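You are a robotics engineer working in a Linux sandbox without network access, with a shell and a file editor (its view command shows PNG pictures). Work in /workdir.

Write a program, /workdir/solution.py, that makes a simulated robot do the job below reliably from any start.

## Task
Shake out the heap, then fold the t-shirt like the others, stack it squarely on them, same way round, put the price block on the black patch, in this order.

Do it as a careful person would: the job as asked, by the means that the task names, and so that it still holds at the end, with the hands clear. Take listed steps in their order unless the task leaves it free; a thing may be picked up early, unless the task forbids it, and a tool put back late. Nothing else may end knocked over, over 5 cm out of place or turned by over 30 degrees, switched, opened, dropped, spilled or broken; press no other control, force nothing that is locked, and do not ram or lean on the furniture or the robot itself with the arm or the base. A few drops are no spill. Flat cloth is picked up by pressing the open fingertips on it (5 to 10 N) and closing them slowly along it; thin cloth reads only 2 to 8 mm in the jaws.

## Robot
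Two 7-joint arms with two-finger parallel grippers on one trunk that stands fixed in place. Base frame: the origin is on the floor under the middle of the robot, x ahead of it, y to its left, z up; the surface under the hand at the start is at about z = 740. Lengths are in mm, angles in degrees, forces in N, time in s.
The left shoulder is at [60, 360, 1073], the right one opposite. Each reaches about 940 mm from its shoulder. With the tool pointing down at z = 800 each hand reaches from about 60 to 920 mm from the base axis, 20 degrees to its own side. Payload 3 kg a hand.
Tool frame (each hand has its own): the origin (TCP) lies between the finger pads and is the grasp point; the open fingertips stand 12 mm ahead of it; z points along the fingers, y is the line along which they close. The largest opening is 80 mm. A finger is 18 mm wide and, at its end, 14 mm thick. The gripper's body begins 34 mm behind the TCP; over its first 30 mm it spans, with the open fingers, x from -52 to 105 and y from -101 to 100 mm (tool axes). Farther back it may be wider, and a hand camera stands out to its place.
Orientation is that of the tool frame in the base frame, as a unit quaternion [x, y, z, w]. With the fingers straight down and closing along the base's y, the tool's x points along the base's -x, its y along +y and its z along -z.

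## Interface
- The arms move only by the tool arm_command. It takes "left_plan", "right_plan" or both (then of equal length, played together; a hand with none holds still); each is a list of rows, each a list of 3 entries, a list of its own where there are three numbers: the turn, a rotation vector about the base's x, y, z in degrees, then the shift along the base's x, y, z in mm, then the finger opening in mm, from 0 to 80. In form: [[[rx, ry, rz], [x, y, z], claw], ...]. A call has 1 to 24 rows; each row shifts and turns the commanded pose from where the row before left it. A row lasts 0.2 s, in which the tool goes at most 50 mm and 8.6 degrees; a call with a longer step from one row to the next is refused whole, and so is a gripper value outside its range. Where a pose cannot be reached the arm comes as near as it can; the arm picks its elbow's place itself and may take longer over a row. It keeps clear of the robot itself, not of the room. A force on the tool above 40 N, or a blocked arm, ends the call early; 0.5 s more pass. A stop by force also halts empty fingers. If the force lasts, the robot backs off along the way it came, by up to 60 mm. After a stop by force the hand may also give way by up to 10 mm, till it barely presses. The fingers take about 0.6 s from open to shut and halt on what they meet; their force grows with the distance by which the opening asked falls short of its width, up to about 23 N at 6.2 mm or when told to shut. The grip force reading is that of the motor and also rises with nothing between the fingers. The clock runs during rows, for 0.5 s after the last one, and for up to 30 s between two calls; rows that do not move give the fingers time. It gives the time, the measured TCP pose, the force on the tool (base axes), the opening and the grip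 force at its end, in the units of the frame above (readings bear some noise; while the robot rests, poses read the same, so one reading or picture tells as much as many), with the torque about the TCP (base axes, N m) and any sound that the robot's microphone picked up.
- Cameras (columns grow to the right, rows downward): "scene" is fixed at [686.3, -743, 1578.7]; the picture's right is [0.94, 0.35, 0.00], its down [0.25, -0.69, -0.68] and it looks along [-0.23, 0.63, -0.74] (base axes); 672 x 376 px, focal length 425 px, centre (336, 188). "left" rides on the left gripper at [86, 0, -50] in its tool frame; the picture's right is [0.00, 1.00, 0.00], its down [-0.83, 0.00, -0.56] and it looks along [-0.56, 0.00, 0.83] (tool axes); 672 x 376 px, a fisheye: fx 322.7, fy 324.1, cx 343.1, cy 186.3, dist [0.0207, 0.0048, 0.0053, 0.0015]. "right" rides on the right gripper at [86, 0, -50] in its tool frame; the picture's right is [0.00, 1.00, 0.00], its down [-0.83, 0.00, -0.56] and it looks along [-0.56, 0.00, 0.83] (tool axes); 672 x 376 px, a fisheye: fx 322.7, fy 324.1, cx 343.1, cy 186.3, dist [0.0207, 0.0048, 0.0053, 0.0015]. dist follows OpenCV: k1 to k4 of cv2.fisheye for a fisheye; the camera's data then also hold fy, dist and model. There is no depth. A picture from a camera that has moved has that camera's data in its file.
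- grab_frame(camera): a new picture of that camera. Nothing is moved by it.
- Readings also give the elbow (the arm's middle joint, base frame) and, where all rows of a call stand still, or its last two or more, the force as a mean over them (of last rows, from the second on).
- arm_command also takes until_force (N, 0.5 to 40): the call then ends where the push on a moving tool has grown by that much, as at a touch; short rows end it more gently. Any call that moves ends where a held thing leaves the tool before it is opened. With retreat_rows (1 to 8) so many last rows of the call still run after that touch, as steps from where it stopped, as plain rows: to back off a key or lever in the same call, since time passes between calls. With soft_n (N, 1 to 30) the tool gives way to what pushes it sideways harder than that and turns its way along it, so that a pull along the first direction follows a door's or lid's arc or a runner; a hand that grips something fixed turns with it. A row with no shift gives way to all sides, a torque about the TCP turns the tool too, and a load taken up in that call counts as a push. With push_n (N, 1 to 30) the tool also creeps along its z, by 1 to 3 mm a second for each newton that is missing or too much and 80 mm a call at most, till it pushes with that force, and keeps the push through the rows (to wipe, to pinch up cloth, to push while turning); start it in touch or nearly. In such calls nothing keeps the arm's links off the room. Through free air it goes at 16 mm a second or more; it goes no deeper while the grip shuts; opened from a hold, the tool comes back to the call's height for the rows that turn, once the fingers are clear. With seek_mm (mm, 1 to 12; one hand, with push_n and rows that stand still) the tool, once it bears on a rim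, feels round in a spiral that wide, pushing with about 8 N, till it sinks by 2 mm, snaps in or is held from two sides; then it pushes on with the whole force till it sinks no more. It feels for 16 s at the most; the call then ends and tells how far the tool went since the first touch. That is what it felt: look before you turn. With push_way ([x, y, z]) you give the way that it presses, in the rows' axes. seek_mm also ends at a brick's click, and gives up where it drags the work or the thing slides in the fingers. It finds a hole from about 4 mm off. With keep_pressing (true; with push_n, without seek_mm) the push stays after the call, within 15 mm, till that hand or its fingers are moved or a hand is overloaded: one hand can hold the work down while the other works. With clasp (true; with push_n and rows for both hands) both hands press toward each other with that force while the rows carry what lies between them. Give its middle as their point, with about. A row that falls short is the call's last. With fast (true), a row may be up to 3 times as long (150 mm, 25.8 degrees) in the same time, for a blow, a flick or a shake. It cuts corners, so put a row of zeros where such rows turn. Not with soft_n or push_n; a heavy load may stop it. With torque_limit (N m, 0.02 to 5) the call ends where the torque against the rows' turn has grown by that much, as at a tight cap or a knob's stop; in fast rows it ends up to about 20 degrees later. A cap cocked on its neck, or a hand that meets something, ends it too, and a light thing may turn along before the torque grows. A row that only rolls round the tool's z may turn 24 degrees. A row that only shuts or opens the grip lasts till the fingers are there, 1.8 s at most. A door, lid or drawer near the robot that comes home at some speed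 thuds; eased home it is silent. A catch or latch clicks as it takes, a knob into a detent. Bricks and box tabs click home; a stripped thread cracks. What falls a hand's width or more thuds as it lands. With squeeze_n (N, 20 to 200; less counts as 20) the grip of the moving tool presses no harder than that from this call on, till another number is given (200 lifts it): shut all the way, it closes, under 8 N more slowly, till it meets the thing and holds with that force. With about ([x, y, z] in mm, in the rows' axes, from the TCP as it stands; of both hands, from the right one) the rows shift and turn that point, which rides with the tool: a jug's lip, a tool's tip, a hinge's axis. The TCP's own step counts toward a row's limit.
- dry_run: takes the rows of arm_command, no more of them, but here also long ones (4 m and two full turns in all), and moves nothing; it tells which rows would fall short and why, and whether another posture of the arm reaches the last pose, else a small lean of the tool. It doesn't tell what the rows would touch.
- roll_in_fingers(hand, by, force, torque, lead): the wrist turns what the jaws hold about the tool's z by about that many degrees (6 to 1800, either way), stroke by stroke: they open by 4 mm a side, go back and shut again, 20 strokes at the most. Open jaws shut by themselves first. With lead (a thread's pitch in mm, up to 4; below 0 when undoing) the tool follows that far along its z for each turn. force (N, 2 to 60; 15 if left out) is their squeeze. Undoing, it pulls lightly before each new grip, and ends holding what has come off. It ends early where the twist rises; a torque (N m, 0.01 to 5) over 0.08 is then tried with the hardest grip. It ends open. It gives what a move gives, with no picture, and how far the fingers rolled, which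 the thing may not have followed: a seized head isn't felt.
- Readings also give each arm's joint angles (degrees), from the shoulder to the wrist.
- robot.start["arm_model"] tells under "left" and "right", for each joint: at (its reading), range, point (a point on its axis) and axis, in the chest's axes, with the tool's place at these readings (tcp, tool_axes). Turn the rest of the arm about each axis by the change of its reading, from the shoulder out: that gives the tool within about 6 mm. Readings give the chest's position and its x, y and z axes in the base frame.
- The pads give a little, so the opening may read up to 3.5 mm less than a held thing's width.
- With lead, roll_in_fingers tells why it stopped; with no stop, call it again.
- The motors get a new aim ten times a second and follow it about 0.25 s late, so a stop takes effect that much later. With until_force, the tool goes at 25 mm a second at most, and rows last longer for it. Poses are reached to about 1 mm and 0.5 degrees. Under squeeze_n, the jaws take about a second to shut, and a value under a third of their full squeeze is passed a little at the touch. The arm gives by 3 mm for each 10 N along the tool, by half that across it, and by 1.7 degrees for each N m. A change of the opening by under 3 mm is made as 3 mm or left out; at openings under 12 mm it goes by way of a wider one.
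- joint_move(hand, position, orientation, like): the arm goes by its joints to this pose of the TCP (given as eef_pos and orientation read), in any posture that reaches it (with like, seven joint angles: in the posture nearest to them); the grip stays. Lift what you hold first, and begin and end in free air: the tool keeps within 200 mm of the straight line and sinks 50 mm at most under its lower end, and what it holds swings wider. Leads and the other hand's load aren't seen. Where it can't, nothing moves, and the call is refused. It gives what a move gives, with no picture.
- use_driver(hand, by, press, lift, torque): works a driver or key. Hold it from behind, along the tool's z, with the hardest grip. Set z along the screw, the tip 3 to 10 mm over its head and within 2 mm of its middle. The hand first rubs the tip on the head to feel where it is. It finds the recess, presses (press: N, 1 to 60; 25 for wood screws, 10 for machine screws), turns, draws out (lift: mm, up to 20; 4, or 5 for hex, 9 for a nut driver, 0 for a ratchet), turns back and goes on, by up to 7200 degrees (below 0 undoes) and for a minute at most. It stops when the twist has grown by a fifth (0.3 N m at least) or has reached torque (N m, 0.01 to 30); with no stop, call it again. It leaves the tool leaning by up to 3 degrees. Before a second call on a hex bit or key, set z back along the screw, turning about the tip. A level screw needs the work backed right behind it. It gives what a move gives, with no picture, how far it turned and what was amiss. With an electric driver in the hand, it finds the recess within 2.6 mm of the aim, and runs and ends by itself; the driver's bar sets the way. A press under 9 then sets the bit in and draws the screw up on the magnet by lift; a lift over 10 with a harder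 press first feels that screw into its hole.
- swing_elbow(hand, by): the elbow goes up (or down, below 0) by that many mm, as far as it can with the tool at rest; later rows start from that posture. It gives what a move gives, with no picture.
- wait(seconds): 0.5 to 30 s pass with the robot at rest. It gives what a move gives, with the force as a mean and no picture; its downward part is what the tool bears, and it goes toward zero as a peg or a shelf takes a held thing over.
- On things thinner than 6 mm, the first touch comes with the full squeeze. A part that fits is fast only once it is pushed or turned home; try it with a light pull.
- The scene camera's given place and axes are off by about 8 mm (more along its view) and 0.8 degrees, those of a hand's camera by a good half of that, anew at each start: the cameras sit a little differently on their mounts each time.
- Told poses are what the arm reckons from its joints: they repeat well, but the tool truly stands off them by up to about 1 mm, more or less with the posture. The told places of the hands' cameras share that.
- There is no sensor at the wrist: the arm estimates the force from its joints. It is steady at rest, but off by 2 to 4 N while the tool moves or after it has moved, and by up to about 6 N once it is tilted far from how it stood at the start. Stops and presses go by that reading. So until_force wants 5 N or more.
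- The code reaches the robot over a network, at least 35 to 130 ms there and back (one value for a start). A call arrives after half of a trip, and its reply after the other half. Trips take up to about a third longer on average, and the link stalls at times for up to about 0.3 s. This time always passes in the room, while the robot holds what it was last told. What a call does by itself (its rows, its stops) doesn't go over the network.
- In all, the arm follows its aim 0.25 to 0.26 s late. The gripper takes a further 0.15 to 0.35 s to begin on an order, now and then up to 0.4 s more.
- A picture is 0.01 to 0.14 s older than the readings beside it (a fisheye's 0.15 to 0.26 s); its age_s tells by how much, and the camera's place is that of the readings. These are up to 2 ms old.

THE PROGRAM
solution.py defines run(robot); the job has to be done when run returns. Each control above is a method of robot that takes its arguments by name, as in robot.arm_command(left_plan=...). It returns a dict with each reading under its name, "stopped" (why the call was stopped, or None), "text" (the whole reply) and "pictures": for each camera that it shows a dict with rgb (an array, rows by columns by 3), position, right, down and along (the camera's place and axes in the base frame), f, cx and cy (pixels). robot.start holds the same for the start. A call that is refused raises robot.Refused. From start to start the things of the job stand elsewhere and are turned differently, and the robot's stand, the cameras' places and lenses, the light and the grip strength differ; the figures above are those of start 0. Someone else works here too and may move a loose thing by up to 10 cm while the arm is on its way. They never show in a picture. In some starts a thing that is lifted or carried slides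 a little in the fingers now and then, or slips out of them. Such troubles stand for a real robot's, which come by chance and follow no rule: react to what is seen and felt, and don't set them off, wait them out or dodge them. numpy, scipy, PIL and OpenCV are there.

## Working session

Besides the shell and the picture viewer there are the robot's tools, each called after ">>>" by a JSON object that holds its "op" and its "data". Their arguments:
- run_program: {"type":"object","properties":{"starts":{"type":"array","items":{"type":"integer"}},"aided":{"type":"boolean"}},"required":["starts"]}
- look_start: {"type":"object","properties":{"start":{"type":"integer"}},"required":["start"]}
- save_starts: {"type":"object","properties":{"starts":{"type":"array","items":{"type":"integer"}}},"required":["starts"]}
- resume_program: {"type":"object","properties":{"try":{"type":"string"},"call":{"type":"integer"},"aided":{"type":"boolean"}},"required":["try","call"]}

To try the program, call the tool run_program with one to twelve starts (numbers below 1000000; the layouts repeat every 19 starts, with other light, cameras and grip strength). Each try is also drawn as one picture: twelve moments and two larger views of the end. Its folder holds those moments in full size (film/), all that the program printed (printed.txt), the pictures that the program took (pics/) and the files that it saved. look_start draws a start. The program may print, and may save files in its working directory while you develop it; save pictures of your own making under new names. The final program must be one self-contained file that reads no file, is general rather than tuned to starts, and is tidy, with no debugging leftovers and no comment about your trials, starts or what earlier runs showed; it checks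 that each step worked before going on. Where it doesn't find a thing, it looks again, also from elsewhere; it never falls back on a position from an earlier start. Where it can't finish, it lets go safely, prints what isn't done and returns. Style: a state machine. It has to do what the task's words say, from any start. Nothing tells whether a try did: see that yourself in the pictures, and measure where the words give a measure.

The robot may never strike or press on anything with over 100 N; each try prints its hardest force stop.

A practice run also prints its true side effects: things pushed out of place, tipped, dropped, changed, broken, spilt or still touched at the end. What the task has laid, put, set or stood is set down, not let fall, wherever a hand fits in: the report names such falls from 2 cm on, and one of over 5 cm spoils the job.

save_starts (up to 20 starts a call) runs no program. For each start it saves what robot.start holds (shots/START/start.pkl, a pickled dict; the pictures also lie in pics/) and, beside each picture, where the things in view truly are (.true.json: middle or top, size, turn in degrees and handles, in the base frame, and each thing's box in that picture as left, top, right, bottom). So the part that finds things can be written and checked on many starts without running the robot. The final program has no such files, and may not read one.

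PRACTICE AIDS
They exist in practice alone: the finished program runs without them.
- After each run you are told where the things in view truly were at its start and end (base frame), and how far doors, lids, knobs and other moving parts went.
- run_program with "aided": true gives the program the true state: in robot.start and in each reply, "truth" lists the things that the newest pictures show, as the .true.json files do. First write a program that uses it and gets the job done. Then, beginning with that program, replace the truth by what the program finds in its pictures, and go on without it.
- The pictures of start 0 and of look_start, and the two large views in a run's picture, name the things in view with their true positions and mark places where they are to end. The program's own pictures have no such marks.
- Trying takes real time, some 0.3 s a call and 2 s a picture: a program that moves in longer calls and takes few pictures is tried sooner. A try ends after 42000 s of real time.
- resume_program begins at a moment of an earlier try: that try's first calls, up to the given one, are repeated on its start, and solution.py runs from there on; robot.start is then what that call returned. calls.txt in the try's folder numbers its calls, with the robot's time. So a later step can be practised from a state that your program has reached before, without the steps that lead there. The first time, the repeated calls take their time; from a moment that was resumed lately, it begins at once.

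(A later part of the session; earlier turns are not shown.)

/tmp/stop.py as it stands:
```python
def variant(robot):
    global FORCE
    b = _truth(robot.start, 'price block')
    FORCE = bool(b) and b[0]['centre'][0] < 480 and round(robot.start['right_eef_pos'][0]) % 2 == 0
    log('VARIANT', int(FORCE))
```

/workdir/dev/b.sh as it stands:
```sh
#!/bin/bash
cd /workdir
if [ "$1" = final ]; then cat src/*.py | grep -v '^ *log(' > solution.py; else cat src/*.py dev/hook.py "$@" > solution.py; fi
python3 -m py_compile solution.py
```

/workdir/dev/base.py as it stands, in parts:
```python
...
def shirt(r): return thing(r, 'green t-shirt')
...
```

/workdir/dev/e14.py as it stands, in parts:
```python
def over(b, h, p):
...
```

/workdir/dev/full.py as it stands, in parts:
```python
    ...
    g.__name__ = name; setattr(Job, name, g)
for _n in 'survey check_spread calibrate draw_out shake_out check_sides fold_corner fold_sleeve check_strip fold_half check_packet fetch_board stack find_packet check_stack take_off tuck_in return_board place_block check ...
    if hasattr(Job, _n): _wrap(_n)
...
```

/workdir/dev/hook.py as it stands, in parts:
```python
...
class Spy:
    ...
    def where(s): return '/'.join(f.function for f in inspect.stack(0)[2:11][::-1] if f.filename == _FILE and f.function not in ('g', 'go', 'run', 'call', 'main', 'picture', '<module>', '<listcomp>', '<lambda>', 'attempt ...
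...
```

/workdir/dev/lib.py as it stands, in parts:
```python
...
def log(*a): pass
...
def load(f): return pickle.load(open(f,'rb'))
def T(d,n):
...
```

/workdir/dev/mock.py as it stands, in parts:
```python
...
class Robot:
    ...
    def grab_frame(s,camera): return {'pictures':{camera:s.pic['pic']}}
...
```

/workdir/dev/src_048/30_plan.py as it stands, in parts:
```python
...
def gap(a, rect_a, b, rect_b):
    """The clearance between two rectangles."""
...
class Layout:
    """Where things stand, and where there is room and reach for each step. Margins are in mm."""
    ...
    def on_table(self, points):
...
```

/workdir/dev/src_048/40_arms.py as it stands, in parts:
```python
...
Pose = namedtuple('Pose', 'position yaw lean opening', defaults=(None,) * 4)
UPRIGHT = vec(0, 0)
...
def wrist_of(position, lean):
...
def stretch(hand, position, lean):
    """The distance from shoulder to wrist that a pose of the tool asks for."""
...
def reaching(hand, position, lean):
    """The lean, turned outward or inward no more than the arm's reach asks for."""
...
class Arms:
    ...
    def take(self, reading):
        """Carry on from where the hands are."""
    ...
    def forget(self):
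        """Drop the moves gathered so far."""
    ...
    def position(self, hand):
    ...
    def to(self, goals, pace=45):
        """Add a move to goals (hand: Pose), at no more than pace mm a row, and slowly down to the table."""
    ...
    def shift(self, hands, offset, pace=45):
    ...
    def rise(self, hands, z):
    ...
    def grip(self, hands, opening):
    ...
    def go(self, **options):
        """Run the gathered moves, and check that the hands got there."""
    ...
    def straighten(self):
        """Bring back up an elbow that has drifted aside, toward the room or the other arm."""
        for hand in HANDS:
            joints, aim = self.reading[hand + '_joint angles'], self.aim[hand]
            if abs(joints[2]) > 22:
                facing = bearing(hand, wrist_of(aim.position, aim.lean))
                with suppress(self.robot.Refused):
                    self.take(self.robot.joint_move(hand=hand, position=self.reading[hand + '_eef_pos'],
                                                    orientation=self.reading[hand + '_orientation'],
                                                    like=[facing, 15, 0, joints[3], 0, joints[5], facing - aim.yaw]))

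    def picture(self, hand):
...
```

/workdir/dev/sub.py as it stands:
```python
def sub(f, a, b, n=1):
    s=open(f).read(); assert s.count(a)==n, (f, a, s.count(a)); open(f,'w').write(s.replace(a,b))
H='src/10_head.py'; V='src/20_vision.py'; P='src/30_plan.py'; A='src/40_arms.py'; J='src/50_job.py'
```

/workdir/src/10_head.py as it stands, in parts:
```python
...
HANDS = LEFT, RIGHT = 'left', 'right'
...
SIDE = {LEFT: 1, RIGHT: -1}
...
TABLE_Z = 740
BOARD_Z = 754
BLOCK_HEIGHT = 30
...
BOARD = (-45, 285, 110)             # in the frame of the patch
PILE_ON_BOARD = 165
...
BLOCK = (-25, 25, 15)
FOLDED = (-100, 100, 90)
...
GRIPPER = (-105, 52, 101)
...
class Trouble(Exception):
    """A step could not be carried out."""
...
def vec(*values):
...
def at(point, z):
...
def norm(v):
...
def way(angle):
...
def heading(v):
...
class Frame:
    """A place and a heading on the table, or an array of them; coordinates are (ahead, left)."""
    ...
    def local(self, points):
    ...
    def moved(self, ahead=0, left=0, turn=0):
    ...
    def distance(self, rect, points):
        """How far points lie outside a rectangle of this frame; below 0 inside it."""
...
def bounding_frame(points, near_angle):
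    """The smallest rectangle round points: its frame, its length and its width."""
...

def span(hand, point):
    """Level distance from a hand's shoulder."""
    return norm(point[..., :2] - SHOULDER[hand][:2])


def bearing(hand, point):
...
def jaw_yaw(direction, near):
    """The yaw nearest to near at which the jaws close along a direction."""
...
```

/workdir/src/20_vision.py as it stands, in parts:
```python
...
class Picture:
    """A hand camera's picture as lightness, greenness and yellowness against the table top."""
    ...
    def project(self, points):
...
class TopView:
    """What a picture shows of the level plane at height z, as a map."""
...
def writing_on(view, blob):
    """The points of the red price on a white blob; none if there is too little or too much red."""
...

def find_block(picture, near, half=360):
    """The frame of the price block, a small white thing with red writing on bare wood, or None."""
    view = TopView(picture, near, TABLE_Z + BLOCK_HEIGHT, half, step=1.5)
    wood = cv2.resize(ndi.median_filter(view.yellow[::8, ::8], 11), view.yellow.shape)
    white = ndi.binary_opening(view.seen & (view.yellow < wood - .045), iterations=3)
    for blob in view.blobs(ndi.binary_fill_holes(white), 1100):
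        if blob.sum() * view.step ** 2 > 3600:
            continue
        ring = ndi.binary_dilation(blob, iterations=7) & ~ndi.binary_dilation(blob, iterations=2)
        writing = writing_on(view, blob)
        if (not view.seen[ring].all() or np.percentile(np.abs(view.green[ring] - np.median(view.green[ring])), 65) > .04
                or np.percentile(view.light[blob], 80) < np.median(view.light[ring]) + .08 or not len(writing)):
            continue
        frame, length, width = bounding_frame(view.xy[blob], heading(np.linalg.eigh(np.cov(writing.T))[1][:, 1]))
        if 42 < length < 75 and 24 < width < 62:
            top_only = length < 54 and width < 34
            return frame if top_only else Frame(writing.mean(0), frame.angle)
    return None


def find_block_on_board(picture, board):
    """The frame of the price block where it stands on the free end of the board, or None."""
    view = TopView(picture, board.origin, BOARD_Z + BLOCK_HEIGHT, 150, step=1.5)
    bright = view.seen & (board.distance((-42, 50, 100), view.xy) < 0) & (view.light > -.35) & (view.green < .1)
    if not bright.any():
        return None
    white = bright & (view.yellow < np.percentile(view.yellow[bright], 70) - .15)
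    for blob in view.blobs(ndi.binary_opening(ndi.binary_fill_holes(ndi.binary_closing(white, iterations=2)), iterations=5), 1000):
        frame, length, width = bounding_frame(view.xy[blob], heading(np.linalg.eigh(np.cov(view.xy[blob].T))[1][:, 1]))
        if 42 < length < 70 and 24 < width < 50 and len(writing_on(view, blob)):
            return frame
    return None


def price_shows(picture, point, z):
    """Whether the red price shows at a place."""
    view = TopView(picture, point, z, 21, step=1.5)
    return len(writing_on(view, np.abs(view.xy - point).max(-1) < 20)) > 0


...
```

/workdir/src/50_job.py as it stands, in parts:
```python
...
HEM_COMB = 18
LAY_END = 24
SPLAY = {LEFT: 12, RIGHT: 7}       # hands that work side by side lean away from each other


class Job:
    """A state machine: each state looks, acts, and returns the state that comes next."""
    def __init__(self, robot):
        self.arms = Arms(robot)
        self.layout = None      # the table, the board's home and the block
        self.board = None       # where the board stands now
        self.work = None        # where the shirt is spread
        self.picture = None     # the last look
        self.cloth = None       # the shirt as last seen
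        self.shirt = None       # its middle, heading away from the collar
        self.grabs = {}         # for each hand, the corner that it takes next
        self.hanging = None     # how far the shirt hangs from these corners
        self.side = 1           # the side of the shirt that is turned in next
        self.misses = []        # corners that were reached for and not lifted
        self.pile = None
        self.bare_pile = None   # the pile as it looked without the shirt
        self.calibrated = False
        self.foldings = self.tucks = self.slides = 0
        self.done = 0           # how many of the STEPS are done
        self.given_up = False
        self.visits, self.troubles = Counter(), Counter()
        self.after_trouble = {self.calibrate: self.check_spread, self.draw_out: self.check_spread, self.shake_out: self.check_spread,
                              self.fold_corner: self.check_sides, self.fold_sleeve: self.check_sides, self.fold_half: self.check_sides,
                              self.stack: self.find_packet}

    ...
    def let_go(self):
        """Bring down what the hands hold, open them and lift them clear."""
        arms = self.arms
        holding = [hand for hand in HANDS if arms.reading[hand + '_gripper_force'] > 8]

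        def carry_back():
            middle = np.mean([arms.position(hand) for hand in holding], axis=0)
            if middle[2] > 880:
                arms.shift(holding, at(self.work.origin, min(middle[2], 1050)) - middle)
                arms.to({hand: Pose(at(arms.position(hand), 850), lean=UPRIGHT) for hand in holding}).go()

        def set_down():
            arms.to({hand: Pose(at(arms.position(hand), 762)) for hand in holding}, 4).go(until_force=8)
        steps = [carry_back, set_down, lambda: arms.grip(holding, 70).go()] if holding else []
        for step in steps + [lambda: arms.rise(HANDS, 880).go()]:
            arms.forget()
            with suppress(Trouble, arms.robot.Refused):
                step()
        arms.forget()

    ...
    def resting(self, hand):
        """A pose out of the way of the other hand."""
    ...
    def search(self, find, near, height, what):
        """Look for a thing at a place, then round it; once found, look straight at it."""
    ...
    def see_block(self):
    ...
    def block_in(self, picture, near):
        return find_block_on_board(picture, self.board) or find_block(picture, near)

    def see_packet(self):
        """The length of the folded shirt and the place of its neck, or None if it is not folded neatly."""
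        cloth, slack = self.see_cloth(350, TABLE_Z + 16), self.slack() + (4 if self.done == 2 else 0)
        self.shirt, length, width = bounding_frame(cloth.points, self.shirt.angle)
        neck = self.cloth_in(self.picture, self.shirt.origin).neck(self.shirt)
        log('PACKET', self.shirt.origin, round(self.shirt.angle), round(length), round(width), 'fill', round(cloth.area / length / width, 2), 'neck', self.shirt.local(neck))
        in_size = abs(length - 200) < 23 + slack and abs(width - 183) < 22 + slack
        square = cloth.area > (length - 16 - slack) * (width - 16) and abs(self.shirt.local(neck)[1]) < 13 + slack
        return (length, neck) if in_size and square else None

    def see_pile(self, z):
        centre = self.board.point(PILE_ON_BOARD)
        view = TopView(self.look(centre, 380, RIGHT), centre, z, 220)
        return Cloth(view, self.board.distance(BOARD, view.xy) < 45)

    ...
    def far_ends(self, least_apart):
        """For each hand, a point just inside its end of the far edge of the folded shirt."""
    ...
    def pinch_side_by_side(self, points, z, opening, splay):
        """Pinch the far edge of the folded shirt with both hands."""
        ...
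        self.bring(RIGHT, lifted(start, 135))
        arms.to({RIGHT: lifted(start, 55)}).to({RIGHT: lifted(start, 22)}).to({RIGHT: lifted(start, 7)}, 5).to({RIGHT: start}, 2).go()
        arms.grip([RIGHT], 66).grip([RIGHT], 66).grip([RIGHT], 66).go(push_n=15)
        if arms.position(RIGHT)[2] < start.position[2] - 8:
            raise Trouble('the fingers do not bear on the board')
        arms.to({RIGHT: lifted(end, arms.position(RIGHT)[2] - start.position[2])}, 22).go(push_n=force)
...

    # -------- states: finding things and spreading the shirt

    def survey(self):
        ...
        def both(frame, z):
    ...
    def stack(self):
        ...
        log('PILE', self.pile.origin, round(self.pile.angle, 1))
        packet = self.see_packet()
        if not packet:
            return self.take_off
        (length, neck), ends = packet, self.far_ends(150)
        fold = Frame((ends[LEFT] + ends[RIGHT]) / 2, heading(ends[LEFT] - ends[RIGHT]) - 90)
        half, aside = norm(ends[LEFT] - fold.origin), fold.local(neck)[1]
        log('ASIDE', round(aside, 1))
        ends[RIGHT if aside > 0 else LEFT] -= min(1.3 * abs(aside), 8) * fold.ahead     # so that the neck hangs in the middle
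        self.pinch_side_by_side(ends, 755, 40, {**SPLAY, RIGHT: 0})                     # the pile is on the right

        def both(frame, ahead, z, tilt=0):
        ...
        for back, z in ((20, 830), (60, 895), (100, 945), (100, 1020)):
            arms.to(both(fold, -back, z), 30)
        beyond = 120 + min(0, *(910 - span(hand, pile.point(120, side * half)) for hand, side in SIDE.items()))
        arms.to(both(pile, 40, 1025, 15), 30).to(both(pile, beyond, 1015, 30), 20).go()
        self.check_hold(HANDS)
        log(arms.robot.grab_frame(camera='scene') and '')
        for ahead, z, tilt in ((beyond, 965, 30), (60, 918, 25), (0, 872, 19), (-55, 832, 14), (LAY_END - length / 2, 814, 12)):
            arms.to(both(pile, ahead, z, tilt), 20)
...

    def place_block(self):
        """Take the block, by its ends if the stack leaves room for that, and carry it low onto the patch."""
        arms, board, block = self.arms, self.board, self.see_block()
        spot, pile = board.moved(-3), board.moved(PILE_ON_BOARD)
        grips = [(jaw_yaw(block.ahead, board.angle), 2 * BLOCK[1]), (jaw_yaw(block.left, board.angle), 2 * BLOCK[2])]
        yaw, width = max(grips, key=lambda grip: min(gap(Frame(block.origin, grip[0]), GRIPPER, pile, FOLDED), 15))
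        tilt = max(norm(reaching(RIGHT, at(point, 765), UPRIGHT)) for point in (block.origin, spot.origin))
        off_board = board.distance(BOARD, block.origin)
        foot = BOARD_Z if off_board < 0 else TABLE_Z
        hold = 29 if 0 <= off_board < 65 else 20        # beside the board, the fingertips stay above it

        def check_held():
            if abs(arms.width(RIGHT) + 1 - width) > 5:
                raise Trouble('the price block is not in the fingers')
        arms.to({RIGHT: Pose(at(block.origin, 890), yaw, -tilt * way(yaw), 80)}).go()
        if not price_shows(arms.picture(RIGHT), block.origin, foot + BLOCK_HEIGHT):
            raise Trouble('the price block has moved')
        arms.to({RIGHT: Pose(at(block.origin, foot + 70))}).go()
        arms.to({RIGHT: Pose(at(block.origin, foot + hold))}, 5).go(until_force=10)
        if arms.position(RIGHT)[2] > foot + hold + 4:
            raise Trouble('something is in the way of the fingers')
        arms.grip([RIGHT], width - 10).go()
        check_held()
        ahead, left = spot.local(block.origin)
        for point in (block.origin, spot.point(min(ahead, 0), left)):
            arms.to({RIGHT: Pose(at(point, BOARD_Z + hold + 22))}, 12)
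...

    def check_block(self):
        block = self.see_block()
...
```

```bash
cd /workdir; sed -n '/== place_block/,$p' runs/050_start147/log.txt | cut -c1-220 | head -70; cat dev/lib.py; cat dev/x4.py | head -40; cat dev/resn.py
```

```text
== place_block (after call 475)
#477 [3657s 668] place_block/see_block/search/look |l [609,406,940] Fz2.3 w79.9 q[-11,11,6,126,-1,44,1] Ey378 |r [327,-238,937] Fz0.4 w79.9 q[12,-16,13,155,3,68,-3] Ey-344
#478 pic 83_place_block right 828.0 0.3 [[616, -401, 798], [584, -495, 812], [576, -496, 817], [559, -476, 818], [634, -446, 789]]
#480 [3660s 671] place_block |r [295,-251,890] Fz-0.1 w79.9 q[9,-20,13,168,17,52,26] Ey-346
#481 pic 84_place_block right 828.0 0.3 [[616, -401, 798], [584, -495, 812], [576, -496, 817], [559, -476, 818], [634, -446, 789]]
#483 [3663s 672] place_block |r [294,-251,810] Fz-0.9 w79.9 q[8,-1,14,168,18,33,24] Ey-329
#485 [3667s 675] place_block |r [294,-252,760] Fz-1.0 w79.9 q[8,12,13,166,18,22,23] Ey-319
#487 [3670s 676] place_block |r [294,-252,760] Fz-1.2 w50.0 q[8,12,13,166,18,22,23] Ey-319
#489 [3673s 678] place_block |r [305,-280,797] Fz-0.5 w40.0 q[6,2,11,168,14,29,19] Ey-336
      >> stopped in row 7 (right hand): the held thing left the tool; the commanded pose is now the measured one
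TROUBLE stopped in row 7 (right hand): the held thing left the tool; the commanded pose is now the measured one
#491 [3674s 679] let_go |r [304,-281,879] Fz0.2 w40.0 q[6,-18,10,169,13,48,21] Ey-347
== place_block (after call 491)
#493 [3676s 681] place_block/see_block/search/look |l [608,408,940] Fz0.4 w79.9 q[-11,10,6,126,-1,44,1] Ey378 |r [326,-237,938] Fz-0.2 w79.9 q[12,-16,13,155,3,68,-3] Ey-344
#494 pic 85_place_block right 828.0 0.3 [[616, -401, 798], [584, -495, 812], [576, -496, 817], [559, -476, 818], [634, -446, 789]]
#496 [3678s 683] place_block |r [325,-269,889] Fz0.6 w79.9 q[5,-20,13,169,16,44,34] Ey-345
#497 pic 86_place_block right 828.0 0.3 [[616, -401, 798], [584, -495, 812], [576, -496, 817], [559, -476, 818], [634, -446, 789]]
#499 [3680s 684] place_block |r [325,-271,810] Fz0.8 w79.9 q[5,0,13,168,16,25,32] Ey-335
#501 [3683s 687] place_block |r [326,-271,769] Fz0.9 w79.9 q[5,11,13,166,16,16,31] Ey-330
#503 [3685s 688] place_block |r [326,-271,769] Fz1.2 w50.0 q[5,11,13,166,16,16,31] Ey-330
#505 [3690s 691] place_block |r [363,-446,798] Fz-0.9 w50.0 q[-12,5,-4,165,-5,19,-7] Ey-389
#507 [3693s 693] place_block |r [364,-446,785] Fz0.1 w49.6 q[-12,9,-4,164,-4,16,-7] Ey-392
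      >> stopped in row 6 (right hand): the force on the tool changed by as much as was asked; the commanded pose now lies on the row's line, as far along as the tool got
#509 [3695s 695] place_block |r [363,-446,875] Fz0.3 w71.8 q[-12,-12,-4,166,-4,35,-7] Ey-368
== check_block (after call 509)
#511 [3697s 696] check_block/see_block/search/look |l [607,408,940] Fz0.6 w79.9 q[-11,10,6,126,-1,44,1] Ey378 |r [396,-454,936] Fz0.1 w79.5 q[-12,-6,-4,145,0,68,0] Ey-376
#512 pic 87_check_block right 828.0 0.3 [[616, -401, 798], [584, -495, 812], [576, -496, 817], [559, -476, 818], [634, -446, 789]]
BLOCK [1. 1.] 88
#514 [3700s 698] check_block/look |l [608,408,940] Fz0.5 w79.9 q[-11,10,6,126,-1,44,1] Ey378 |r [545,-463,956] Fz-0.3 w79.5 q[-10,15,-2,114,1,78,-1] Ey-391
#515 pic 88_check_block right 828.0 0.3 [[616, -401, 798], [584, -495, 812], [576, -496, 817], [559, -476, 818], [634, -446, 789]]

#517 [3702s 701] park |l [608,408,940] Fz-0.5 w79.9 q[-11,10,6,126,-2,43,2] Ey377 |r [609,-408,940] Fz-1.8 w79.5 q[-6,11,1,126,-1,43,0] Ey-373
import sys, glob, pickle, time
def log(*a): pass
exec(''.join(open(f).read() for f in sorted(glob.glob('/workdir/src/[1-4]*.py'))))
np.set_printoptions(precision=0, suppress=True, linewidth=200)
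def load(f): return pickle.load(open(f,'rb'))
def T(d,n):
    t=d['truth']; t=t['things'] if isinstance(t,dict) else t
    return [x for x in t if x['name']==n]
def _choose(self):
    self.shirt = self.work.moved(-95); self.layout.home = self.see_board()
    return self.fetch_board
def _stack(self): return self.return_board
Job.choose_corner = _choose; Job.stack = _stack
#!/usr/bin/env python3
"""resn.py 039_start61:stack[:index] ... -> /tmp/resume.py (picked by the right hand's position)"""
import sys,glob,re
out=[]
for a in sys.argv[1:]:
    run,state,*i=a.split(':'); f=sorted(glob.glob(f'/workdir/runs/{run}/job_[0-9][0-9][0-9]_{state}.pkl'))[int(i[0]) if i else 0]; k=int(f.split('job_')[1][:3])
    pos=None
    for l in open(f'/workdir/runs/{run}/log.txt'):
        m=re.match(r'#(\d+) .*\|r \[(-?\d+),(-?\d+),(-?\d+)\]',l)
        if m and int(m[1])<=k: pos=[int(x) for x in m.groups()[1:]]
    out.append((pos,state,open(f,'rb').read().hex(),run)); print(run,'call',k,pos)
open('/tmp/resume.py','w').write('RESUMES=%r\n'%out)
```

```bash
cd /workdir; cp -r src dev/src_050; cat > /tmp/e.py <<'EOF'
exec(open('dev/sub.py').read())
# 1 straighten
sub(A, '''        """Bring back up an elbow that has drifted aside, toward the room or the other arm."""
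        for hand in HANDS:
            joints, aim = self.reading[hand + '_joint angles'], self.aim[hand]
            if abs(joints[2]) > 22:
                facing = bearing(hand, wrist_of(aim.position, aim.lean))
                with suppress(self.robot.Refused):
                    self.take(self.robot.joint_move(hand=hand, position=self.reading[hand + '_eef_pos'],
                                                    orientation=self.reading[hand + '_orientation'],
                                                    like=[facing, 15, 0, joints[3], 0, joints[5], facing - aim.yaw]))
''', '''        """Undo the twist of an arm whose elbow has drifted aside or whose wrist has turned over."""
        for hand, side in SIDE.items():
            joints, aim = self.reading[hand + '_joint angles'], self.aim[hand]
            if abs(joints[2]) > 22 or abs(joints[4]) > 90:
                facing = bearing(hand, wrist_of(aim.position, aim.lean))
                plain = [-side * facing, 15, 0, joints[3], 0, abs(joints[5]), side * (aim.yaw - facing)]
                with suppress(self.robot.Refused):
                    self.take(self.robot.joint_move(hand=hand, position=self.reading[hand + '_eef_pos'],
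                                                    orientation=self.reading[hand + '_orientation'], like=plain))
''')
sub(J, '''        steps = [carry_back, set_down, lambda: arms.grip(holding, 70).go()] if holding else []
        for step in steps + [lambda: arms.rise(HANDS, 880).go()]:
            arms.forget()
''', '''        steps = [carry_back, set_down, lambda: arms.grip(holding, 70).go()] if holding else []
        steps += [lambda: arms.rise(HANDS, 880).go(), lambda: arms.to({LEFT: self.resting(LEFT)}).go(),
                  lambda: arms.to({RIGHT: self.resting(RIGHT)}).go(), arms.straighten]
        for step in steps:
            arms.forget()
''')
# 2 stack
sub(J, '''        (length, neck), ends = packet, self.far_ends(150)
        fold = Frame((ends[LEFT] + ends[RIGHT]) / 2, heading(ends[LEFT] - ends[RIGHT]) - 90)
        half, aside = norm(ends[LEFT] - fold.origin), fold.local(neck)[1]
        log('ASIDE', round(aside, 1))
        ends[RIGHT if aside > 0 else LEFT] -= min(1.3 * abs(aside), 8) * fold.ahead     # so that the neck hangs in the middle
        self.pinch_side_by_side(ends, 755, 40, {**SPLAY, RIGHT: 0})                     # the pile is on the right
''', '''        ends = self.far_ends(150)
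        fold = Frame((ends[LEFT] + ends[RIGHT]) / 2, heading(ends[LEFT] - ends[RIGHT]) - 90)
        half = norm(ends[LEFT] - fold.origin)
        self.pinch_side_by_side(ends, 755, 40, {**SPLAY, RIGHT: 0})     # the pile is on the right
''')
sub(J, '''        packet = self.see_packet()
        if not packet:
''', '''        length = self.see_packet()
        if not length:
''')
sub(J, '''"""The length of the folded shirt and the place of its neck, or None if it is not folded neatly."""''', '''"""The length of the folded shirt, or None if it is not folded neatly."""''')
sub(J, '''return (length, neck) if in_size and square else None''', '''return length if in_size and square else None''')
sub(J, '''            arms.to(both(fold, -back, z), 30)
''', '''            arms.to(both(fold, -back, z), 30)
        arms.go()
        log(arms.robot.grab_frame(camera='scene') and '')
        end = LAY_END - length / 2
        pile = pile.moved(end, 0, -self.see_skew(fold.moved(-100))).moved(-end)     # so that the collar lands in the middle
''')
sub(J, '''(LAY_END - length / 2, 814, 12)''', '''(end, 814, 12)''')
sub(J, '''    def see_pile(self, z):
''', '''    def see_skew(self, hands):
        """By what angle the folded shirt, held by its fold in this frame, hangs to the left."""
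        shoulders = []
        for hand, side in SIDE.items():
            view = TopView(self.arms.picture(hand), hands.origin, self.arms.position(hand)[2] - SHOULDER_DROP, 160)
            green = ndi.binary_opening(view.seen & (view.green > .25) & (hands.distance((-80, 80, 130), view.xy) < 0))
            shoulders.append(side * (side * hands.local(view.xy[green])[:, 1]).max(initial=60))
        log('SKEW', [round(float(s), 1) for s in shoulders])
        return np.clip(math.degrees(np.mean(shoulders) / SHOULDER_DROP), -8, 8)

    def see_pile(self, z):
''')
sub(J, '''LAY_END = 24
''', '''LAY_END = 24
SHOULDER_DROP = 172
ROLL_TILTS = (-36, 18)
''')
# 3 block
sub(V, '''def find_block(picture, near, half=360):
    """The frame of the price block, a small white thing with red writing on bare wood, or None."""''', '''def find_block(picture, near, half=360, priced=True):
    """The frame of the price block, a small white thing on bare wood, with red writing if priced; or None."""''')
sub(V, '''+ .08 or not len(writing)):
            continue
        frame, length, width = bounding_frame(view.xy[blob], heading(np.linalg.eigh(np.cov(writing.T))[1][:, 1]))
        if 42 < length < 75 and 24 < width < 62:
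            top_only = length < 54 and width < 34
            return frame if top_only else Frame(writing.mean(0), frame.angle)
''', '''+ .08 or (priced and not len(writing))):
            continue
        marks = writing if priced else view.xy[blob]
        frame, length, width = bounding_frame(view.xy[blob], long_axis(marks))
        if 42 < length < 75 and 24 < width < 62:
            top_only = length < 54 and width < 34
            return frame if top_only else Frame(marks.mean(0), frame.angle)
''')
sub(V, '''def find_block_on_board(picture, board):''', '''def find_block_on_board(picture, board, priced):''')
sub(V, '''heading(np.linalg.eigh(np.cov(view.xy[blob].T))[1][:, 1]))
        if 42 < length < 70 and 24 < width < 50 and len(writing_on(view, blob)):''', '''long_axis(view.xy[blob]))
        if 42 < length < 70 and 24 < width < 50 and (len(writing_on(view, blob)) or not priced):''')
sub(H, '''def span(hand, point):''', '''def long_axis(points):
    return heading(np.linalg.eigh(np.cov(points.T))[1][:, 1])


def span(hand, point):''')
sub(V, '''def price_shows(picture, point, z):
    """Whether the red price shows at a place."""
    view = TopView(picture, point, z, 21, step=1.5)
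    return len(writing_on(view, np.abs(view.xy - point).max(-1) < 20)) > 0
''', '''def price_shows(picture, middle, *half_sides):
    """Whether the red price shows on a rectangle in space."""
    points = middle + np.dstack(np.mgrid[-1:1:25j, -1:1:25j]) @ half_sides
    green = ndi.map_coordinates(picture.tones[..., 1], picture.project(points)[::-1], order=1)
    return (green < np.percentile(green, 75) - .11).mean() > .035
''')
sub(J, '''        return find_block_on_board(picture, self.board) or find_block(picture, near)
''', '''        priced = not self.block_fell
        return find_block_on_board(picture, self.board, priced) or find_block(picture, near, priced=priced)
''')
sub(J, '''        self.calibrated = False
''', '''        self.block_fell = False
        self.calibrated = False
''')
s=open(J).read(); a=s.index('    def place_block(self):'); b=s.index('    def check_block(self):')
s=s[:a]+'''    def place_block(self):
        if self.block_fell:
            return self.right_block
        self.move_block(self.see_block(), self.board.moved(-3))
        return self.check_block

    def right_block(self):
        """The block has left the fingers: take it to a free spot, and roll it till the price shows on top and in front."""
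        block, spot = self.see_block(), Frame(self.work.point(-60, -100), self.board.angle)
        if norm(block.origin - spot.origin) > 40:
            self.move_block(block, spot)
            return self.right_block
        facing = Frame(block.origin, jaw_yaw(block.ahead, spot.angle))
        self.arms.to({RIGHT: Pose(at(facing.point(-60), 870), facing.angle, UPRIGHT)}).go()
        picture, along = self.arms.picture(RIGHT), at(20 * facing.left, 0)
        on_top = price_shows(picture, at(facing.origin, TABLE_Z + BLOCK_HEIGHT), along, at(8 * facing.ahead, 0))
        in_front = price_shows(picture, at(facing.point(-BLOCK[2]), TABLE_Z + BLOCK_HEIGHT / 2), along, vec(0, 0, 8))
        log('FACES', on_top, in_front)
        if on_top and (in_front or self.visits[self.right_block] > 8):
            self.block_fell = False
            return self.place_block
        self.move_block(block, spot, ROLL_TILTS[::-1] if in_front else ROLL_TILTS)
        return self.right_block

'''+s[b:]
a=s.index('    # -------- states: finding things')
s=s[:a]+'''    # -------- moving the price block

    def move_block(self, block, spot, tilts=None):
        """Take the block, by its ends if the stack leaves room for that, and set it down on a spot.

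        tilts are those of the fingers at both ends of the way; far enough apart, they roll it onto its next face."""
        arms, board = self.arms, self.board
        grips = [(jaw_yaw(block.ahead, board.angle), 2 * BLOCK[1]), (jaw_yaw(block.left, board.angle), 2 * BLOCK[2])]
        yaw, width = max(grips, key=lambda grip: min(gap(Frame(block.origin, grip[0]), GRIPPER, board.moved(PILE_ON_BOARD), FOLDED), 15))
        ends = np.array([block.origin, spot.origin])
        first, last = tilts or 2 * [-max(norm(reaching(RIGHT, at(point, 765), UPRIGHT)) for point in ends)]
        off_board = board.distance(BOARD, ends)
        foot, new_foot = np.where(off_board < 0, BOARD_Z, TABLE_Z)
        hold = 29 if 0 <= off_board[0] < 65 else 20     # beside the board, the fingertips stay above it

        def check_held():
            if abs(arms.width(RIGHT) + 1 - width) > 5:
                raise Trouble('the price block is not in the fingers')
        arms.to({RIGHT: Pose(at(block.origin, 890), yaw, first * way(yaw), 80)}).go()
        if not (self.block_fell or price_shows(arms.picture(RIGHT), at(block.origin, foot + BLOCK_HEIGHT), (20, 0, 0), (0, 20, 0))):
            raise Trouble('the price block has moved')
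        arms.to({RIGHT: Pose(at(block.origin, foot + 70))}).go()
        arms.to({RIGHT: Pose(at(block.origin, foot + hold))}, 5).go(until_force=10)
        if arms.position(RIGHT)[2] > foot + hold + 4:
            raise Trouble('something is in the way of the fingers')
        arms.grip([RIGHT], width - 10).go()
        check_held()
        (ahead, left), z = board.local(ends).T, BOARD_Z + hold + 20
        for point in (block.origin, board.point(ahead.min(), left.max())):      # round the corner of the stack
            arms.to({RIGHT: Pose(at(point, z))}, 15)
        try:
            arms.to({RIGHT: Pose(at(spot.origin, z), spot.angle, last * spot.ahead)}, 25).go()
            check_held()
        except Trouble:
            self.block_fell = True
            raise
        finally:
            self.layout.block = Frame(arms.position(RIGHT)[:2], spot.angle + 90)
        arms.to({RIGHT: Pose(at(spot.origin, new_foot + hold - 5))}, 3).go(until_force=7)
        arms.grip([RIGHT], 72).shift([RIGHT], vec(0, 0, 90), 30).go()

'''+s[a:]
open(J,'w').write(s)
EOF
python3 /tmp/e.py; sed -i 's/place_block check_block/place_block right_block check_block/' dev/full.py
cat > /tmp/c.py <<'EOF'
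exec(open('/workdir/dev/lib.py').read())
import re
out=[]
for d in sorted(glob.glob('/workdir/runs/04[789]*')+glob.glob('/workdir/runs/050*')):
    L=open(d+'/log.txt').read().split('\n')
    for i,l in enumerate(L):
        m=re.search(r'pic (\S+_place_block)',l)
        if m and '] place_block |r' in L[i-1]:
            p=vec(*re.search(r'\|r \[(-?\d+),(-?\d+)',L[i-1]).groups()); D=load(f'{d}/v_{m[1]}.pkl'); pic=Picture(D['pic'],D['mount'])
            def share(p):
                points = at(p,770) + np.dstack(np.mgrid[-1:1:25j, -1:1:25j]) @ ((20,0,0),(0,20,0))
                green = ndi.map_coordinates(pic.tones[..., 1], pic.project(points)[::-1], order=1)
                return round(float((green < np.percentile(green, 75) - .11).mean()),2)
            out.append((d[-3:],share(p),share(p+(0,70))))
print(out); print(T(D,'price block'))
EOF
python3 /tmp/c.py
```

```text
[('100', 0.17, 0.0), ('101', 0.16, 0.0), ('103', 0.16, 0.0), ('105', 0.16, 0.0), ('106', 0.15, 0.0), ('107', 0.17, 0.0), ('108', 0.15, 0.0), ('109', 0.18, 0.0), ('110', 0.16, 0.0), ('111', 0.18, 0.0), ('111', 0.19, 0.0), ('t96', 0.17, 0.0), ('t98', 0.16, 0.0), ('112', 0.16, 0.0), ('113', 0.15, 0.0), ('114', 0.17, 0.0), ('115', 0.15, 0.0), ('116', 0.17, 0.0), ('117', 0.17, 0.0), ('117', 0.27, 0.08), ('118', 0.17, 0.0), ('119', 0.17, 0.0), ('120', 0.16, 0.0), ('121', 0.17, 0.0), ('122', 0.16, 0.0), ('123', 0.15, 0.0), ('124', 0.15, 0.0), ('125', 0.15, 0.0), ('127', 0.16, 0.0), ('127', 0.18, 0.0), ('129', 0.16, 0.0), ('131', 0.17, 0.0), ('132', 0.17, 0.0), ('133', 0.18, 0.0), ('134', 0.18, 0.0), ('135', 0.16, 0.0), ('136', 0.18, 0.0), ('137', 0.17, 0.0), ('138', 0.16, 0.0), ('140', 0.17, 0.0), ('141', 0.16, 0.0), ('142', 0.16, 0.0), ('145', 0.29, 0.0), ('147', 0.16, 0.0), ('147', 0.15, 0.0), ('148', 0.16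, 0.0), ('149', 0.16, 0.0), ('151', 0.17, 0.0)]
[{'name': 'price block', 'centre': [629.0, -55.0, 755.0], 'size': [50.0, 30.0, 30.0], 'yaw': -34.0, 'tilt': 0, 'foot_top_z': [740.0, 770.0]}]
```

```bash
cd /workdir; cat > /tmp/e.py <<'EOF'
exec(open('dev/sub.py').read())
sub(J, '''last * spot.ahead)}, 25).go()
''', '''last * spot.ahead)}, 25).shift([RIGHT], vec(0, 0, -5)).go()
''')
EOF
python3 /tmp/e.py
cat > dev/x8.py <<'EOF'
def _test(self):
    self.done = 3
    spot = Frame(self.work.point(-60, -100), self.board.angle)
    log('SPOT', spot.origin, 'heap', self.shirt.origin)
    self.move_block(self.see_block(), spot)
    for tilts in ([ROLL_TILTS], [ROLL_TILTS[::-1]], [ROLL_TILTS] * 2)[round(self.arms.robot.start['right_eef_pos'][0]) % 3]:
        log('TIP', tilts)
        self.block_fell = True
        self.move_block(self.see_block(), spot, tilts)
    return self.place_block
_test.__name__ = 'check_spread'; Job.check_spread = _test
_t0 = _truth
def _truth(r, name='green t-shirt'):
    log('   block', _t0(r, 'price block')); return []
EOF
echo > /tmp/stop.py; dev/b.sh /tmp/stop.py dev/full.py dev/x8.py
for s in 136 137 138 139 140 141 142 145 147 148 149 151; do echo $s $((s%19)) $(grep -m1 '^SPREAD' runs/050_start$s/log.txt | cut -c1-30) $(python3 -c "
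import pickle,glob;d=pickle.load(open(sorted(glob.glob('runs/050_start$s/job_*'))[0],'rb'));print(d['work'],d['board'])"); done
```

```text
136 3 SPREAD [655. 389.] 60 0.221 No (array([590., 210.]), np.float64(-30.0)) (array([ 836.96325684, -302.72668457]), 54.462318420410156)
137 4 SPREAD [675. 397.] -120 0.224 (array([580., 190.]), np.float64(-25.0)) (array([ 804.79504395, -338.97955322]), 50.19443130493164)
138 5 SPREAD [679. 422.] 30 0.213 No (array([580., 190.]), np.float64(-25.0)) (array([ 827.6517334, -317.6973877]), 49.398704528808594)
139 6 SPREAD [793. 185.] -150 0.22 N (array([550., 40.]), np.float64(0.0)) (array([ 340.61309814, -419.27508545]), -6.009010314941406)
140 7 SPREAD [717. 172.] 150 0.223 N (array([560., 40.]), np.float64(0.0)) (array([ 402.2701416 , -424.67929077]), -6.340187072753906)
141 8 SPREAD [676. 413.] -20 0.224 N (array([570., 190.]), np.float64(-25.0)) (array([ 796.47381592, -282.95251465]), 35.53770446777344)
142 9 SPREAD [602. 361.] 50 0.226 No (array([590., 200.]), np.float64(-30.0)) (array([ 832.58813477, -308.02957153]), 45.0)
145 12 SPREAD [710. 178.] 152 0.22 No (array([580., 20.]), np.float64(0.0)) (array([ 397.66482544, -446.11889648]), -4.0856170654296875)
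147 14 SPREAD [764. 190.] 160 0.221 N (array([540., 0.]), np.float64(0.0)) (array([ 357.86724854, -450.32458496]), -3.8140792846679688)
148 15 SPREAD [650. 410.] -40 0.222 N (array([590., 210.]), np.float64(-30.0)) (array([ 828.76080322, -307.32324219]), 55.00798034667969)
149 16 SPREAD [712. -95.] 140 0.219 N (array([ 580., -140.]), np.float64(15.0)) (array([ 347.99996948, -667.99993896]), 0.0)
151 18 SPREAD [638. 552.] 70 0.232 No (array([530., 320.]), np.float64(-30.0)) (array([ 766.86199951, -166.9196167 ]), 40.91438674926758)
```

```bash
cd /workdir; cat > /tmp/c.py <<'EOF'
exec(open('/workdir/dev/lib.py').read())
for d in sorted(glob.glob('/workdir/runs/049*')+glob.glob('/workdir/runs/050*')):
    D=load(sorted(glob.glob(d+'/job_*'))[0]); w,b=Frame(*D['work']),Frame(*D['board']); L=Layout(D['edges'],b,Frame(*D['block']))
    s=Frame(w.point(0,-170),(w.angle+b.angle)/2)
    print(int(d[-3:])%19, s.origin, round(s.angle), round(span(RIGHT,s.origin)), [round(stretch(RIGHT,at(s.origin,760),t*s.ahead)) for t in (-36,18)], round(L.on_table(s.origin)), round(b.distance(BOARD,s.origin)))
EOF
python3 /tmp/c.py
```

```text
10 [475.  93.] 9 614 [646, 498] 111 379
11 [ 530. -180.] 3 503 [556, 386] 280 168
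12 [ 560. -140.] -2 546 [593, 428] 268 207
13 [ 590. -160.] 0 566 [617, 446] 299 190
14 [ 560. -210.] -2 522 [574, 403] 310 137
15 [508.  46.] 15 605 [649, 484] 146 359
16 [ 638. -320.] 10 580 [636, 455] 387 243
17 [508.  36.] 9 598 [637, 480] 145 331
18 [445. 173.] 5 657 [673, 547] 93 362
0 [ 590. -170.] 0 563 [614, 442] 297 137
1 [485.  53.] 8 592 [627, 477] 140 361
2 [ 560. -230.] -4 517 [569, 398] 309 215
3 [505.  63.] 12 614 [654, 495] 158 373
4 [508.  36.] 13 598 [641, 478] 148 358
5 [508.  36.] 12 598 [640, 479] 143 363
6 [ 550. -130.] -3 541 [586, 424] 300 200
7 [ 560. -130.] -3 550 [595, 433] 265 200
8 [498.  36.] 5 591 [624, 475] 130 323
9 [505.  53.] 8 607 [642, 490] 152 377
12 [ 580. -150.] -2 561 [608, 441] 285 198
14 [ 540. -170.] -2 516 [565, 399] 290 182
15 [505.  63.] 13 614 [654, 495] 152 367
16 [ 624. -304.] 8 567 [624, 443] 374 254
18 [445. 173.] 5 657 [673, 547] 93 358
```

```bash
cd /workdir; sed -i 's/Frame(self.work.point(-60, -100), self.board.angle)/Frame(self.work.point(0, -170), (self.work.angle + self.board.angle) \/ 2)/' src/50_job.py dev/x8.py; dev/b.sh /tmp/stop.py dev/full.py dev/x8.py; grep -n "point(0, -170)" solution.py
```

```text
1434:        block, spot = self.see_block(), Frame(self.work.point(0, -170), (self.work.angle + self.board.angle) / 2)
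1541:    spot = Frame(self.work.point(0, -170), (self.work.angle + self.board.angle) / 2)
```

>>> {"op": "run_program", "data": {"starts": [136,137,139,140,147,149,151], "aided": true}}

```text
start 136: the program ran to its end; ended at 158 s after 162 calls; force stops 0; side effects: none; picture: runs/051_start136/film.png
truly, at the start (base frame, mm): green t-shirt middle [660.0, 389.0, 775.0], its own corners (two of the hem, then the upper outer ends) [[617.0, 299.0, 742.0], [683.0, 362.0, 741.0], [760.0, 403.0, 741.0], [562.0, 423.0, 741.0]], the middle of its top edge [689.0, 491.0, 748.0], 23% lying open; price block middle [616.0, -195.0, 755.0], turned -60.0 degrees; black patch top [835.0, -304.0, 754.0], turned -35.0 degrees; folded green t-shirt middle [934.0, -172.0, 782.0], turned -34.0 degrees; pine display board middle [904.0, -206.0, 747.0], turned -35.0 degrees; folded green t-shirt middle [930.0, -162.0, 762.0], turned -37.0 degrees
truly, at the end (base frame, mm): green t-shirt middle [660.0, 389.0, 775.0], its own corners (two of the hem, then the upper outer ends) [[617.0, 299.0, 742.0], [683.0, 362.0, 741.0], [760.0, 403.0, 741.0], [562.0, 423.0, 741.0]], the middle of its top edge [689.0, 491.0, 748.0], 23% lying open; price block middle [840.0, -304.0, 769.0], turned -36.0 degrees; black patch top [835.0, -304.0, 754.0], turned -35.0 degrees; pine display board middle [904.0, -206.0, 747.0], turned -35.0 degrees; folded green t-shirt middle [934.0, -172.0, 782.0], turned -34.0 degrees; folded green t-shirt middle [930.0, -162.0, 762.0], turned -37.0 degrees
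right_block: stopped in row 13 (right hand): the held thing left the tool; the commanded pose is now the measured one
Done

start 137: the program ran to its end; ended at 101 s after 102 calls; force stops 0; side effects: none; picture: runs/051_start137/film.png
truly, at the start (base frame, mm): green t-shirt middle [679.0, 406.0, 775.0], its own corners (two of the hem, then the upper outer ends) [[628.0, 319.0, 742.0], [700.0, 376.0, 741.0], [780.0, 411.0, 741.0], [583.0, 447.0, 741.0]], the middle of its top edge [716.0, 504.0, 748.0], 22% lying open; price block middle [648.0, -203.0, 755.0], turned -49.0 degrees; black patch top [805.0, -335.0, 754.0], turned -39.0 degrees
truly, at the end (base frame, mm): green t-shirt middle [679.0, 406.0, 775.0], its own corners (two of the hem, then the upper outer ends) [[628.0, 319.0, 742.0], [700.0, 376.0, 741.0], [780.0, 411.0, 741.0], [583.0, 447.0, 741.0]], the middle of its top edge [716.0, 504.0, 748.0], 22% lying open; price block middle [806.0, -343.0, 769.0], turned -40.0 degrees; black patch top [805.0, -335.0, 754.0], turned -39.0 degrees; pine display board middle [881.0, -242.0, 747.0], turned -39.0 degrees; folded green t-shirt middle [913.0, -210.0, 782.0], turned -38.0 degrees; folded green t-shirt middle [910.0, -200.0, 762.0], turned -41.0 degrees
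Done

start 139: the program ran to its end; ended at 154 s after 157 calls; force stops 0; side effects: price block tipped; picture: runs/051_start139/film.png
truly, at the start (base frame, mm): green t-shirt middle [795.0, 184.0, 775.0], its own corners (two of the hem, then the upper outer ends) [[695.0, 177.0, 742.0], [782.0, 150.0, 741.0], [856.0, 103.0, 741.0], [776.0, 286.0, 741.0]], the middle of its top edge [897.0, 208.0, 748.0], 22% lying open; price block middle [303.0, -232.0, 755.0], turned -89.0 degrees; black patch top [342.0, -414.0, 754.0], turned -96.0 degrees; folded green t-shirt middle [505.0, -435.0, 782.0], turned -95.0 degrees; folded green t-shirt middle [511.0, -431.0, 762.0], turned -97.0 degrees; pine display board middle [461.0, -427.0, 747.0], turned -96.0 degrees
truly, at the end (base frame, mm): green t-shirt middle [795.0, 184.0, 775.0], its own corners (two of the hem, then the upper outer ends) [[695.0, 177.0, 742.0], [782.0, 150.0, 741.0], [856.0, 103.0, 741.0], [776.0, 286.0, 741.0]], the middle of its top edge [897.0, 208.0, 748.0], 22% lying open; price block middle [338.0, -417.0, 769.0], turned 84.0 degrees; black patch top [342.0, -414.0, 754.0], turned -96.0 degrees; folded green t-shirt middle [505.0, -435.0, 782.0], turned -95.0 degrees; folded green t-shirt middle [511.0, -431.0, 762.0], turned -97.0 degrees; pine display board middle [461.0, -427.0, 747.0], turned -96.0 degrees
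check_spread: stopped in row 5 (right hand): the held thing left the tool; the commanded pose is now the measured one
check_spread: the price block is not in the fingers
Done

start 140: the program ran to its end; ended at 103 s after 100 calls; force stops 0; side effects: none; picture: runs/051_start140/film.png
truly, at the start (base frame, mm): green t-shirt middle [718.0, 173.0, 775.0], its own corners (two of the hem, then the upper outer ends) [[619.0, 163.0, 742.0], [707.0, 139.0, 741.0], [782.0, 95.0, 741.0], [695.0, 275.0, 741.0]], the middle of its top edge [819.0, 202.0, 748.0], 23% lying open; price block middle [366.0, -252.0, 755.0], turned -103.0 degrees; black patch top [405.0, -427.0, 754.0], turned -96.0 degrees; folded green t-shirt middle [569.0, -448.0, 782.0], turned -95.0 degrees; folded green t-shirt middle [574.0, -444.0, 762.0], turned -97.0 degrees; pine display board middle [524.0, -440.0, 747.0], turned -96.0 degrees
truly, at the end (base frame, mm): green t-shirt middle [718.0, 173.0, 775.0], its own corners (two of the hem, then the upper outer ends) [[619.0, 163.0, 742.0], [707.0, 139.0, 741.0], [782.0, 95.0, 741.0], [695.0, 275.0, 741.0]], the middle of its top edge [819.0, 202.0, 748.0], 23% lying open; price block middle [405.0, -423.0, 769.0], turned -97.0 degrees; black patch top [405.0, -427.0, 754.0], turned -96.0 degrees; folded green t-shirt middle [569.0, -448.0, 782.0], turned -95.0 degrees; folded green t-shirt middle [574.0, -444.0, 762.0], turned -97.0 degrees; pine display board middle [524.0, -440.0, 747.0], turned -96.0 degrees
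Done

start 147: the program ran to its end; ended at 94 s after 100 calls; force stops 0; side effects: none; picture: runs/051_start147/film.png
truly, at the start (base frame, mm): green t-shirt middle [764.0, 182.0, 775.0], its own corners (two of the hem, then the upper outer ends) [[663.0, 184.0, 742.0], [748.0, 150.0, 741.0], [817.0, 97.0, 741.0], [753.0, 286.0, 741.0]], the middle of its top edge [867.0, 198.0, 748.0], 23% lying open; price block middle [294.0, -251.0, 755.0], turned -108.0 degrees; black patch top [359.0, -447.0, 754.0], turned -94.0 degrees; folded green t-shirt middle [524.0, -462.0, 782.0], turned -93.0 degrees; folded green t-shirt middle [529.0, -457.0, 762.0], turned -95.0 degrees; pine display board middle [479.0, -455.0, 747.0], turned -94.0 degrees
truly, at the end (base frame, mm): green t-shirt middle [764.0, 182.0, 775.0], its own corners (two of the hem, then the upper outer ends) [[663.0, 184.0, 742.0], [748.0, 150.0, 741.0], [817.0, 97.0, 741.0], [753.0, 286.0, 741.0]], the middle of its top edge [867.0, 198.0, 748.0], 23% lying open; price block middle [355.0, -449.0, 769.0], turned -94.0 degrees; black patch top [359.0, -447.0, 754.0], turned -94.0 degrees; folded green t-shirt middle [524.0, -462.0, 782.0], turned -93.0 degrees; folded green t-shirt middle [529.0, -457.0, 762.0], turned -95.0 degrees; pine display board middle [479.0, -455.0, 747.0], turned -94.0 degrees
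Done

start 149: the program ran to its end; ended at 117 s after 121 calls; force stops 0; side effects: none; picture: runs/051_start149/film.png
truly, at the start (base frame, mm): green t-shirt middle [713.0, -103.0, 775.0], its own corners (two of the hem, then the upper outer ends) [[622.0, -144.0, 742.0], [713.0, -139.0, 741.0], [798.0, -157.0, 741.0], [659.0, -14.0, 741.0]], the middle of its top edge [800.0, -44.0, 748.0], 23% lying open; price block middle [294.0, -484.0, 755.0], turned -96.0 degrees; black patch top [345.0, -668.0, 754.0], turned -90.0 degrees; desk lamp middle [-40.0, -981.0, 1088.0], turned -180.0 degrees; desk lamp switch middle [-86.0, -1053.0, 882.0], slid to -0.0 (shut 0.0, open 2.0); top left craft chest drawer middle [-131.0, -959.0, 693.0], slid to 0.0 (shut 0.0, open 343.0)
truly, at the end (base frame, mm): green t-shirt middle [713.0, -103.0, 775.0], its own corners (two of the hem, then the upper outer ends) [[622.0, -144.0, 742.0], [713.0, -139.0, 741.0], [798.0, -157.0, 741.0], [659.0, -14.0, 741.0]], the middle of its top edge [800.0, -44.0, 748.0], 23% lying open; price block middle [344.0, -669.0, 769.0], turned -90.0 degrees; black patch top [345.0, -668.0, 754.0], turned -90.0 degrees; folded green t-shirt middle [511.0, -670.0, 782.0], turned -88.0 degrees; folded green t-shirt middle [517.0, -665.0, 762.0], turned -91.0 degrees; pine display board middle [465.0, -667.0, 747.0], turned -90.0 degrees
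truly, parts that move: desk lamp switch slides from 0 (shut) to 2 (open) mm: -0 at the start, -0 to -0 on the way, -0 at the end; top left craft chest drawer slides from 0 (shut) to 343 (open) mm: 0 at the start, 0 to 0 on the way, 0 at the end
place_block: the price block is not in the fingers
Done

start 151: the program ran to its end; ended at 140 s after 140 calls; force stops 0; side effects: none; picture: runs/051_start151/film.png
truly, at the start (base frame, mm): green t-shirt middle [644.0, 549.0, 775.0], its own corners (two of the hem, then the upper outer ends) [[594.0, 463.0, 742.0], [665.0, 520.0, 741.0], [745.0, 555.0, 741.0], [549.0, 590.0, 741.0]], the middle of its top edge [681.0, 647.0, 748.0], 23% lying open; price block middle [629.0, -55.0, 755.0], turned -34.0 degrees; black patch top [764.0, -170.0, 754.0], turned -49.0 degrees
truly, at the end (base frame, mm): green t-shirt middle [644.0, 549.0, 775.0], its own corners (two of the hem, then the upper outer ends) [[594.0, 463.0, 742.0], [665.0, 520.0, 741.0], [745.0, 555.0, 741.0], [549.0, 590.0, 741.0]], the middle of its top edge [681.0, 647.0, 748.0], 23% lying open; price block middle [765.0, -168.0, 769.0], turned -48.0 degrees; black patch top [764.0, -170.0, 754.0], turned -49.0 degrees; desk lamp middle [736.0, -651.0, 1088.0], turned -135.0 degrees; desk lamp switch middle [754.0, -735.0, 882.0], slid to -0.0 (shut 0.0, open 2.0); pine display board middle [854.0, -91.0, 747.0], turned -49.0 degrees; top left craft chest drawer middle [656.0, -700.0, 693.0], slid to 0.0 (shut 0.0, open 343.0); folded green t-shirt middle [891.0, -64.0, 782.0], turned -48.0 degrees; folded green t-shirt middle [891.0, -57.0, 762.0], turned -50.0 degrees
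truly, parts that move: desk lamp switch slides from 0 (shut) to 2 (open) mm: -0 at the start, -0 to -0 on the way, -0 at the end; top left craft chest drawer slides from 0 (shut) to 343 (open) mm: 0 at the start, 0 to 0 on the way, 0 at the end
Done
```

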